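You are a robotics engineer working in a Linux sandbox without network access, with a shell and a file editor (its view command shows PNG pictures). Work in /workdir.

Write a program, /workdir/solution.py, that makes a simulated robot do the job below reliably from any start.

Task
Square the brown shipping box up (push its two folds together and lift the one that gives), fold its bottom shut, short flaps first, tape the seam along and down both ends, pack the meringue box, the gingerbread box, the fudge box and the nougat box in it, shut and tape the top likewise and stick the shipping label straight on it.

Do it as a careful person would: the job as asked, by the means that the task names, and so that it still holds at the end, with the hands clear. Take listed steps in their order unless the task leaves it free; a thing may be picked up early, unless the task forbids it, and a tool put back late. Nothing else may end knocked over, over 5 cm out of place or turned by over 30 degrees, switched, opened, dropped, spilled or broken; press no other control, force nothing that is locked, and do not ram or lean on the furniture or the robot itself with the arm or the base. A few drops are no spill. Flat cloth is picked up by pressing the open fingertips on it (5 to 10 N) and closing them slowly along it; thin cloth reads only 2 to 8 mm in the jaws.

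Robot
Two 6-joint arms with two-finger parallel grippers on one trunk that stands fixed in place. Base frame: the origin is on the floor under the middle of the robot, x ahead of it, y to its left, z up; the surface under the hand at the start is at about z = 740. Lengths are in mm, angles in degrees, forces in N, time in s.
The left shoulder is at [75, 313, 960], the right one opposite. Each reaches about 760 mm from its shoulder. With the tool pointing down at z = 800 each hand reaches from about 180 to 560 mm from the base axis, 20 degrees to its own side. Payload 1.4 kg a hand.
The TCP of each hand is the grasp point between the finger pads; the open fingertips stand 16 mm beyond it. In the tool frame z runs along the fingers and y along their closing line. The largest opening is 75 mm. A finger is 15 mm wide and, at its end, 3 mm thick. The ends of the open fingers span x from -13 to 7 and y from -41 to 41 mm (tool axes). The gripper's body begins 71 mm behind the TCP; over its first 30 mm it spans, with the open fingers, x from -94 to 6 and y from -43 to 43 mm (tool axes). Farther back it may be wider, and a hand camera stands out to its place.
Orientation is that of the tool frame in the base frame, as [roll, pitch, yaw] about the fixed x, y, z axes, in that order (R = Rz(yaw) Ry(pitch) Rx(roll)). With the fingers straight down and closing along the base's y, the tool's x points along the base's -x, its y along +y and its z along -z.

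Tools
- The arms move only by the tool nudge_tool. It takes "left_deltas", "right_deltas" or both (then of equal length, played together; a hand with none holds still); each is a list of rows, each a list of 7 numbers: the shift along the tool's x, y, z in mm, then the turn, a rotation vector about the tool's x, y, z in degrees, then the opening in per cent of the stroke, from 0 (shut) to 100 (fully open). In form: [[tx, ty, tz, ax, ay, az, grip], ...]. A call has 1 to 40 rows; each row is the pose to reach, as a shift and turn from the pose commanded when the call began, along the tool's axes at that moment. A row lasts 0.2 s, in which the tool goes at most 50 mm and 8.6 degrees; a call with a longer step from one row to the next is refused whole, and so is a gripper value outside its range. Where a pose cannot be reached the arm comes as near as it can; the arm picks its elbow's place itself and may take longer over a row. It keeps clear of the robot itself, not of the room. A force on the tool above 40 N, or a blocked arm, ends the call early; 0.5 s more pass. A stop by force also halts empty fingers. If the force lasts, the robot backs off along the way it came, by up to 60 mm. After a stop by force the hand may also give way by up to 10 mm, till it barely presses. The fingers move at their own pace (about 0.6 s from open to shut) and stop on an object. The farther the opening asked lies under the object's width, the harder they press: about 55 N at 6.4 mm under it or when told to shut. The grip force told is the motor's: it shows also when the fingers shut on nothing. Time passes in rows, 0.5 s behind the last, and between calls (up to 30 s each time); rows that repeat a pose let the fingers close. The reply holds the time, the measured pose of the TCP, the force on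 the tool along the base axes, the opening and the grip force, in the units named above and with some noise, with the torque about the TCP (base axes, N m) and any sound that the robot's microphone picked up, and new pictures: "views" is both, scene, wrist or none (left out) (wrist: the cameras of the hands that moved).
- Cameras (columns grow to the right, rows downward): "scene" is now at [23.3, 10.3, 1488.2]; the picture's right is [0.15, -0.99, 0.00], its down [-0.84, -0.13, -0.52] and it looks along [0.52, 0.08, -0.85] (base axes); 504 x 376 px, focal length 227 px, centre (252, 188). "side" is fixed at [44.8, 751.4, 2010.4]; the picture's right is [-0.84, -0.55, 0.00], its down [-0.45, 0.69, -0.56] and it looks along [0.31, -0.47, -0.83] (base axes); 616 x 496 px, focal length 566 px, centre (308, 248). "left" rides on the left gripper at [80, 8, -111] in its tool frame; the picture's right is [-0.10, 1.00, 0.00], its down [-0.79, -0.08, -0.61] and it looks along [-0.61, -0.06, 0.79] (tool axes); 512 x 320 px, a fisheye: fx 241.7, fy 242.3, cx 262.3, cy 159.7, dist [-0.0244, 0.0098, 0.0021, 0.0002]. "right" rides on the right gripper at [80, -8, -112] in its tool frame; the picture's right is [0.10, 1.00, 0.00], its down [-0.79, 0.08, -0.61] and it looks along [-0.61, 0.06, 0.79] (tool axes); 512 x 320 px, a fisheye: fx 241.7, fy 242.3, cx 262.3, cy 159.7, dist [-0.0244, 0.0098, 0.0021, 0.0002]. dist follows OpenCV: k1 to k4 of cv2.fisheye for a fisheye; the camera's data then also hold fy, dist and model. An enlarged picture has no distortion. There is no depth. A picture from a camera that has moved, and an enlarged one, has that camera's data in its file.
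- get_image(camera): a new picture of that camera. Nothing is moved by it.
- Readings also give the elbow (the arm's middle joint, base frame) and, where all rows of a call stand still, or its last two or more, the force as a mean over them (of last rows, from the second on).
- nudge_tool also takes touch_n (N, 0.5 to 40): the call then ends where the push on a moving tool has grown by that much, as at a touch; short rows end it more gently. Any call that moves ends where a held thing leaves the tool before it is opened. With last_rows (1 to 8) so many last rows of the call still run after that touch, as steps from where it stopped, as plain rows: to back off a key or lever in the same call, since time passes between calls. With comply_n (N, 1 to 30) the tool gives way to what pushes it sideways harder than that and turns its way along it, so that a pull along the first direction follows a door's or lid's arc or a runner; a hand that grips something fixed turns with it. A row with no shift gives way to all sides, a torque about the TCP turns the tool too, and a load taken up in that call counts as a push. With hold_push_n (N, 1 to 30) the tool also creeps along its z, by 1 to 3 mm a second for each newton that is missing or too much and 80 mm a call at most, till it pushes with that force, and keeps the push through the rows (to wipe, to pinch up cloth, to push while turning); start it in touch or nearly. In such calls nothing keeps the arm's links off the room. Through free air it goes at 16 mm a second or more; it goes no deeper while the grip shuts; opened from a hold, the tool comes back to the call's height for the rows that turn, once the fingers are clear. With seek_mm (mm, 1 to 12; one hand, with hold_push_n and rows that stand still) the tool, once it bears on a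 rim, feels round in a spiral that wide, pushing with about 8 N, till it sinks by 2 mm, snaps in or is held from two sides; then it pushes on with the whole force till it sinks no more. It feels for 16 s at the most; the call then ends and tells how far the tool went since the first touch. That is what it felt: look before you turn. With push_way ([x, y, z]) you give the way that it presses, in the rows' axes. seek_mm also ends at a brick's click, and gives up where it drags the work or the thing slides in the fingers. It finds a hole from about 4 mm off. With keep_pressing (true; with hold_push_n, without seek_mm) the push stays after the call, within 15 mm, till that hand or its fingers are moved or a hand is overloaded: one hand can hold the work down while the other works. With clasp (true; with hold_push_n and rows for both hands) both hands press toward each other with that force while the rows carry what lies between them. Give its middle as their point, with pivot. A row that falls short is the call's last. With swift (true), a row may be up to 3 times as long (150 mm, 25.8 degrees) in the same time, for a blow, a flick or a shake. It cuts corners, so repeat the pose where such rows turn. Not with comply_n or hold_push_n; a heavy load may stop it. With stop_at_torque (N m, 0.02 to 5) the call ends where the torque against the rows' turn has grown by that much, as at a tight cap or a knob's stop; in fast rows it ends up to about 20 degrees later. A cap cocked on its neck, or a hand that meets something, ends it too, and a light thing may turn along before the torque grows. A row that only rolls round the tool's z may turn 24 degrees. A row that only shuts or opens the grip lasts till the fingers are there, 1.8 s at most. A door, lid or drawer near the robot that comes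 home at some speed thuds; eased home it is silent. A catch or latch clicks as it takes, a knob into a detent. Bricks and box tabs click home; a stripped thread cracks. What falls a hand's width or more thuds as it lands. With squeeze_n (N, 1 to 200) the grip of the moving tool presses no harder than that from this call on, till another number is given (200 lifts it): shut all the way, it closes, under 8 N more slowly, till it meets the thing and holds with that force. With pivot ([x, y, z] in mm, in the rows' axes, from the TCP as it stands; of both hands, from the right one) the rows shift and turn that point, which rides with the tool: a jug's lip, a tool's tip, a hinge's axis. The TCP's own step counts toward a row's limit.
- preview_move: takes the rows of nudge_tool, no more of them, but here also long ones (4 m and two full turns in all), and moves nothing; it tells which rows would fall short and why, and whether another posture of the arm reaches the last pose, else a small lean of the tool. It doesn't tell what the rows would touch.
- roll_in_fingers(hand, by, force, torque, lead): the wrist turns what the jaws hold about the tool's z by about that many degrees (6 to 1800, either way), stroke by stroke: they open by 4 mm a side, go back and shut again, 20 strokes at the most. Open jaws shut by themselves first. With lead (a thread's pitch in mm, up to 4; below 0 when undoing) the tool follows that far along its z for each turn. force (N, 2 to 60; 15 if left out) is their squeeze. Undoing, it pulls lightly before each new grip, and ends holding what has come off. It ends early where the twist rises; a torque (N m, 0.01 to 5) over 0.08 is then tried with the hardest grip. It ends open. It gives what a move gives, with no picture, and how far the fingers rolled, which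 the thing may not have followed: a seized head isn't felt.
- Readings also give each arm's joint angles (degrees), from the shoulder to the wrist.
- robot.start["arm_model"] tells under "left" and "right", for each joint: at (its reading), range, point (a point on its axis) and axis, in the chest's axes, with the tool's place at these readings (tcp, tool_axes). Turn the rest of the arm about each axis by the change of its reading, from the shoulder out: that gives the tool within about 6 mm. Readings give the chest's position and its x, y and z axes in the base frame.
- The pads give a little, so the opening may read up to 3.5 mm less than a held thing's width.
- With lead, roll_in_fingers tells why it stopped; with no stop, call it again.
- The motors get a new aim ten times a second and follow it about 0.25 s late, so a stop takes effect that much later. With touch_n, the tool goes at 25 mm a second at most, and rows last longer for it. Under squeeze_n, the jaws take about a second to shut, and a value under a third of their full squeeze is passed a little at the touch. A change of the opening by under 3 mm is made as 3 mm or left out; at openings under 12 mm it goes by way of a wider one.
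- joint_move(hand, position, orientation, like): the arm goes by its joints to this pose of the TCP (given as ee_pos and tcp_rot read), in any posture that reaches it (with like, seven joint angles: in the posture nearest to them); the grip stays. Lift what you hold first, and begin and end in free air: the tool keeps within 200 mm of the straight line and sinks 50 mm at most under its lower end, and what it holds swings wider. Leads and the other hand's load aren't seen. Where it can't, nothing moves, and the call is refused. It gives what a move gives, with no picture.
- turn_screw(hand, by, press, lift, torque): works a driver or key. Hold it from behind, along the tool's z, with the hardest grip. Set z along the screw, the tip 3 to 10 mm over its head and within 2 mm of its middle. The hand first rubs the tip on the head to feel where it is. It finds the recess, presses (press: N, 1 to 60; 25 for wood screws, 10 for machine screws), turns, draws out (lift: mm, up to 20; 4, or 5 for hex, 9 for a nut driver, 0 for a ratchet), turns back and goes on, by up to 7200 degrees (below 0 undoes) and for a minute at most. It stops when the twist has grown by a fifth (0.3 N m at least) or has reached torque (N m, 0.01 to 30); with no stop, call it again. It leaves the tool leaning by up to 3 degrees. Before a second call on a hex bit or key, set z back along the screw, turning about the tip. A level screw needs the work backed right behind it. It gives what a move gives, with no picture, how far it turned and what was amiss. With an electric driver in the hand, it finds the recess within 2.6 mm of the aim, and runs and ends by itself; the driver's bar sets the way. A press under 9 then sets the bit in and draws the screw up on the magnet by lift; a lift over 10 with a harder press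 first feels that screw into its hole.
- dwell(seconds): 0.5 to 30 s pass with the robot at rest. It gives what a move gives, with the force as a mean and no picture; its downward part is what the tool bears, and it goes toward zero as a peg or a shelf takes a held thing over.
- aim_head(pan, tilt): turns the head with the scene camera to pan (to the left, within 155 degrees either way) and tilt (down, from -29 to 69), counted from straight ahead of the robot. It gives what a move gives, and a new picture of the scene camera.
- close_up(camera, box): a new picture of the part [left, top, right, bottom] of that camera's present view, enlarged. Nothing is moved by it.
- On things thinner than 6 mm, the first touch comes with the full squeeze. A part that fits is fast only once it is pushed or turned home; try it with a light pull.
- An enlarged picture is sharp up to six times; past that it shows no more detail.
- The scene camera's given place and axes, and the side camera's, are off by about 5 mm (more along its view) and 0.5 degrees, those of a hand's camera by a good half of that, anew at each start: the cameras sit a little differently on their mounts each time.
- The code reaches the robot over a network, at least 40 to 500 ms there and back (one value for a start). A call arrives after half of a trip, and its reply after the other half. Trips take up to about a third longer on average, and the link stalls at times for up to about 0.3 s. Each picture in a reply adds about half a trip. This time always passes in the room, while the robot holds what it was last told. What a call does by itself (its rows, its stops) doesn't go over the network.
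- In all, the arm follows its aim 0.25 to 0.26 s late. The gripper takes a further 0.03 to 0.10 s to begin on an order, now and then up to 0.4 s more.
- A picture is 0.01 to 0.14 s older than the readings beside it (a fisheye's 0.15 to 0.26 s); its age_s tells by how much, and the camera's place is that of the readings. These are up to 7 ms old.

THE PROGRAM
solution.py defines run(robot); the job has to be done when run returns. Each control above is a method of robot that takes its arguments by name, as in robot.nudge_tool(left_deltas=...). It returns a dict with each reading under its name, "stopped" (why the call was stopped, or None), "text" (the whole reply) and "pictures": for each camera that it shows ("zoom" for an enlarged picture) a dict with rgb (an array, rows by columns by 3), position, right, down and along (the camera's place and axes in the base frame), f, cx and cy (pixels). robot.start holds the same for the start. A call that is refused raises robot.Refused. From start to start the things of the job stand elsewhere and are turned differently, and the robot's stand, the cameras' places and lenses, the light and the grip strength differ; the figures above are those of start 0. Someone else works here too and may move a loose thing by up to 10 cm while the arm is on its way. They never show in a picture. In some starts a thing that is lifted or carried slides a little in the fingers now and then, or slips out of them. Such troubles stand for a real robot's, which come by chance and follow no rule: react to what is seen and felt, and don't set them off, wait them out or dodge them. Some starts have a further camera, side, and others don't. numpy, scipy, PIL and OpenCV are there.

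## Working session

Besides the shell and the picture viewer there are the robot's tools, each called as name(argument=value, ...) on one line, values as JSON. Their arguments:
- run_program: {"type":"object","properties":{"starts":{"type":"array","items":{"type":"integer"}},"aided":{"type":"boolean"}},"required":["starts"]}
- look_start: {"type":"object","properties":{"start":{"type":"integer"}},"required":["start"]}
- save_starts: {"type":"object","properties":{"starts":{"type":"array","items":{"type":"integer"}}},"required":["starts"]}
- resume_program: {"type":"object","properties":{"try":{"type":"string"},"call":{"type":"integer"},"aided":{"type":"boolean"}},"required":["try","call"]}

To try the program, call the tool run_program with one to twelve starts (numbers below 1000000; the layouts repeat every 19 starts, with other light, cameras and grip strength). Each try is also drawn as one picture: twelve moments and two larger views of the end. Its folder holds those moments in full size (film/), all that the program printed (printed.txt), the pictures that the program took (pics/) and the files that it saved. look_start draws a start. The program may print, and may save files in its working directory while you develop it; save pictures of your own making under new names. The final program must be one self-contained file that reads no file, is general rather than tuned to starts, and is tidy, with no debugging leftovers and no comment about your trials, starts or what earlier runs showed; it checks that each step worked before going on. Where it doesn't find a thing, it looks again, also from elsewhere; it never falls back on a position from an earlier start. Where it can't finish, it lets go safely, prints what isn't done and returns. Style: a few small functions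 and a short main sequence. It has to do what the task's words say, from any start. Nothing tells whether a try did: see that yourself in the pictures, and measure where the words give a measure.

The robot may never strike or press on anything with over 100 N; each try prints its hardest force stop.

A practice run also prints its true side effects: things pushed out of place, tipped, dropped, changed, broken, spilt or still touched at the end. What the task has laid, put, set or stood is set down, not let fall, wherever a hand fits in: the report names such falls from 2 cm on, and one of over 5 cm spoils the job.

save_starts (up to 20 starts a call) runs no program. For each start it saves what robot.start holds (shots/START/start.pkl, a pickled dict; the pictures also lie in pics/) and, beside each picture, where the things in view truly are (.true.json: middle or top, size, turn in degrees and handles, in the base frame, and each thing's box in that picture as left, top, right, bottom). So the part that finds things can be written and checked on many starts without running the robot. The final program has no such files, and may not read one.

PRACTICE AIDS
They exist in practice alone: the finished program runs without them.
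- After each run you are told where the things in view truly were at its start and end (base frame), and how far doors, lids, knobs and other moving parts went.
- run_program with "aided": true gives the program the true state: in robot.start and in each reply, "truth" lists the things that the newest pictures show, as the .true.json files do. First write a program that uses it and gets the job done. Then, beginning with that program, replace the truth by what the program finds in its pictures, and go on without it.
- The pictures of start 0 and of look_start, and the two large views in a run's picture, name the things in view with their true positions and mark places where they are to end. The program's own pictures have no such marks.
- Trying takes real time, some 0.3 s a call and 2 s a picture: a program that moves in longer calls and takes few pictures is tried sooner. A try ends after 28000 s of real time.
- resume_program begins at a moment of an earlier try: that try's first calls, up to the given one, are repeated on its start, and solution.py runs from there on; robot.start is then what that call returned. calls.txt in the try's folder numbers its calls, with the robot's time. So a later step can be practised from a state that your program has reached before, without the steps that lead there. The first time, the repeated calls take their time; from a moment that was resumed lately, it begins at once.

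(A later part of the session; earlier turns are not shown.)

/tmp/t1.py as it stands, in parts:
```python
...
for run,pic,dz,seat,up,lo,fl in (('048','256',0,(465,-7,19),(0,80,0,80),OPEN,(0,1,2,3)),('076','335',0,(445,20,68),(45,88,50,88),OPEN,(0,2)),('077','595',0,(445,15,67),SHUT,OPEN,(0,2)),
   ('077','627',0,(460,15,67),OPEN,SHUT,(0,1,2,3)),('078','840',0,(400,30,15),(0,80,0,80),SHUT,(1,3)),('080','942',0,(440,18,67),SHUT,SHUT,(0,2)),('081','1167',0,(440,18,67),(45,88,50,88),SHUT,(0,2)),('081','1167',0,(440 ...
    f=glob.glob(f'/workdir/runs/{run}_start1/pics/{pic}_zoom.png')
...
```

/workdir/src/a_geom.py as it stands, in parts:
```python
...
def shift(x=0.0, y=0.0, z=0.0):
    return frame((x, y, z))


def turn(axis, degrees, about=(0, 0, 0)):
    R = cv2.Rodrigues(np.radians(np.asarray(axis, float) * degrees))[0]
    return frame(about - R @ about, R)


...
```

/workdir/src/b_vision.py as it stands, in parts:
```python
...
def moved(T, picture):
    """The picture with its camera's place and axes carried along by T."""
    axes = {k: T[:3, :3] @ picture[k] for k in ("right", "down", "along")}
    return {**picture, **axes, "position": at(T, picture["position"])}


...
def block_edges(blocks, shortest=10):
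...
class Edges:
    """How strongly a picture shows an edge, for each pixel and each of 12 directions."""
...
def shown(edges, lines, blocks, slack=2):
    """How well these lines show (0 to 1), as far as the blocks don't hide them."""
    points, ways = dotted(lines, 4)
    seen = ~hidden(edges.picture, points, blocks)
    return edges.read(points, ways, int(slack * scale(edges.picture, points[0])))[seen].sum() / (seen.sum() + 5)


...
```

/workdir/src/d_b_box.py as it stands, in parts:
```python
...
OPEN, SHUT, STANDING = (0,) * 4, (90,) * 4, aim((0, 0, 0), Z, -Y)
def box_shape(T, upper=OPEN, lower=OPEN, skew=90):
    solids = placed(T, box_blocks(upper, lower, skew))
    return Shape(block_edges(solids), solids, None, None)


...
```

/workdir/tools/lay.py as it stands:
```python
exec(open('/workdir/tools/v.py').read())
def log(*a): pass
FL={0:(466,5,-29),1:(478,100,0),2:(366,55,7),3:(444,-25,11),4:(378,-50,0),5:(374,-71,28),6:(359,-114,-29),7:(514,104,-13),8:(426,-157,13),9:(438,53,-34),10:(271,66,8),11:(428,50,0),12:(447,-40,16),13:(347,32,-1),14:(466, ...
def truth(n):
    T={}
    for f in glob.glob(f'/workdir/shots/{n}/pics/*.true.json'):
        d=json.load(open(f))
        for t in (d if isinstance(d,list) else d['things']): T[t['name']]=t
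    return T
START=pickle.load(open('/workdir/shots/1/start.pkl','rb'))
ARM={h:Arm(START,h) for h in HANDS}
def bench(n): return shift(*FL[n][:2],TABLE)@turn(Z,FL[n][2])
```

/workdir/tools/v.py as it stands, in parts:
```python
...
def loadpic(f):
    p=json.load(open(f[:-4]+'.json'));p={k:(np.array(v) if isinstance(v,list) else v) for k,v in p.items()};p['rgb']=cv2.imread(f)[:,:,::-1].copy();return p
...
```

```bash
cd /workdir && sed -i "s/'081','1167'/'081','1169'/g" /tmp/t1.py && cat >> /tmp/t1.py <<'E'
for run,pic,seat,lo in (('077','595',(446.9,13.4,871,66.4),OPEN),('081','1169',(433.8,8.9,792.5,65.6),SHUT)):
  p=moved(G['camera_error'],loadpic(f'/workdir/runs/{run}_start1/pics/{pic}_zoom.png'));E=Edges(p);S=shift(*seat[:3])@turn(Z,seat[3])
  for wall in(0,2):
    o=[]
    for a in range(-12,94,6):
        solids=box_shape(S@STANDING,SHUT[:wall]+(a,)+SHUT[wall+1:],lo).solids;L=block_edges(solids[4+wall:5+wall]);o.append(shown(E,[L[0],L[2],*L[4:]],solids))
    print(wall,(np.array(o)*100).round())
E
python3 /tmp/t1.py | tail -14
```

```text
081 1169
    search 90 [434.2   8.8 792.5] 65.5 0.39
    search 90 [433.7   8.9 792.5] 65.6 0.57
    flaps (87, 88, 90, 88)
1.7s
081 1169
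    search 90 [433.9   8.9 792.5] 65.6 0.56
    search 90 [433.5   8.5 792.5] 65.5 0.55
    flaps (87, 90, 60, 90)
1.6s
0 [53. 27. 11. 13. 14. 10. 29. 50. 21. 16. 18. 16. 17. 20. 22. 35. 44. 48.]
2 [ 8.  5.  5.  5.  6.  9. 45. 20. 14. 14. 12. 10. 53. 54. 25. 27. 31. 32.]
0 [50. 43. 13. 10.  9.  9. 14. 51. 39. 15. 16. 23. 28. 33. 38. 53. 62. 62.]
2 [ 3.  3.  3.  4.  5. 18. 36.  8.  7.  6.  7.  9. 51. 28. 16. 21. 38. 50.]
```

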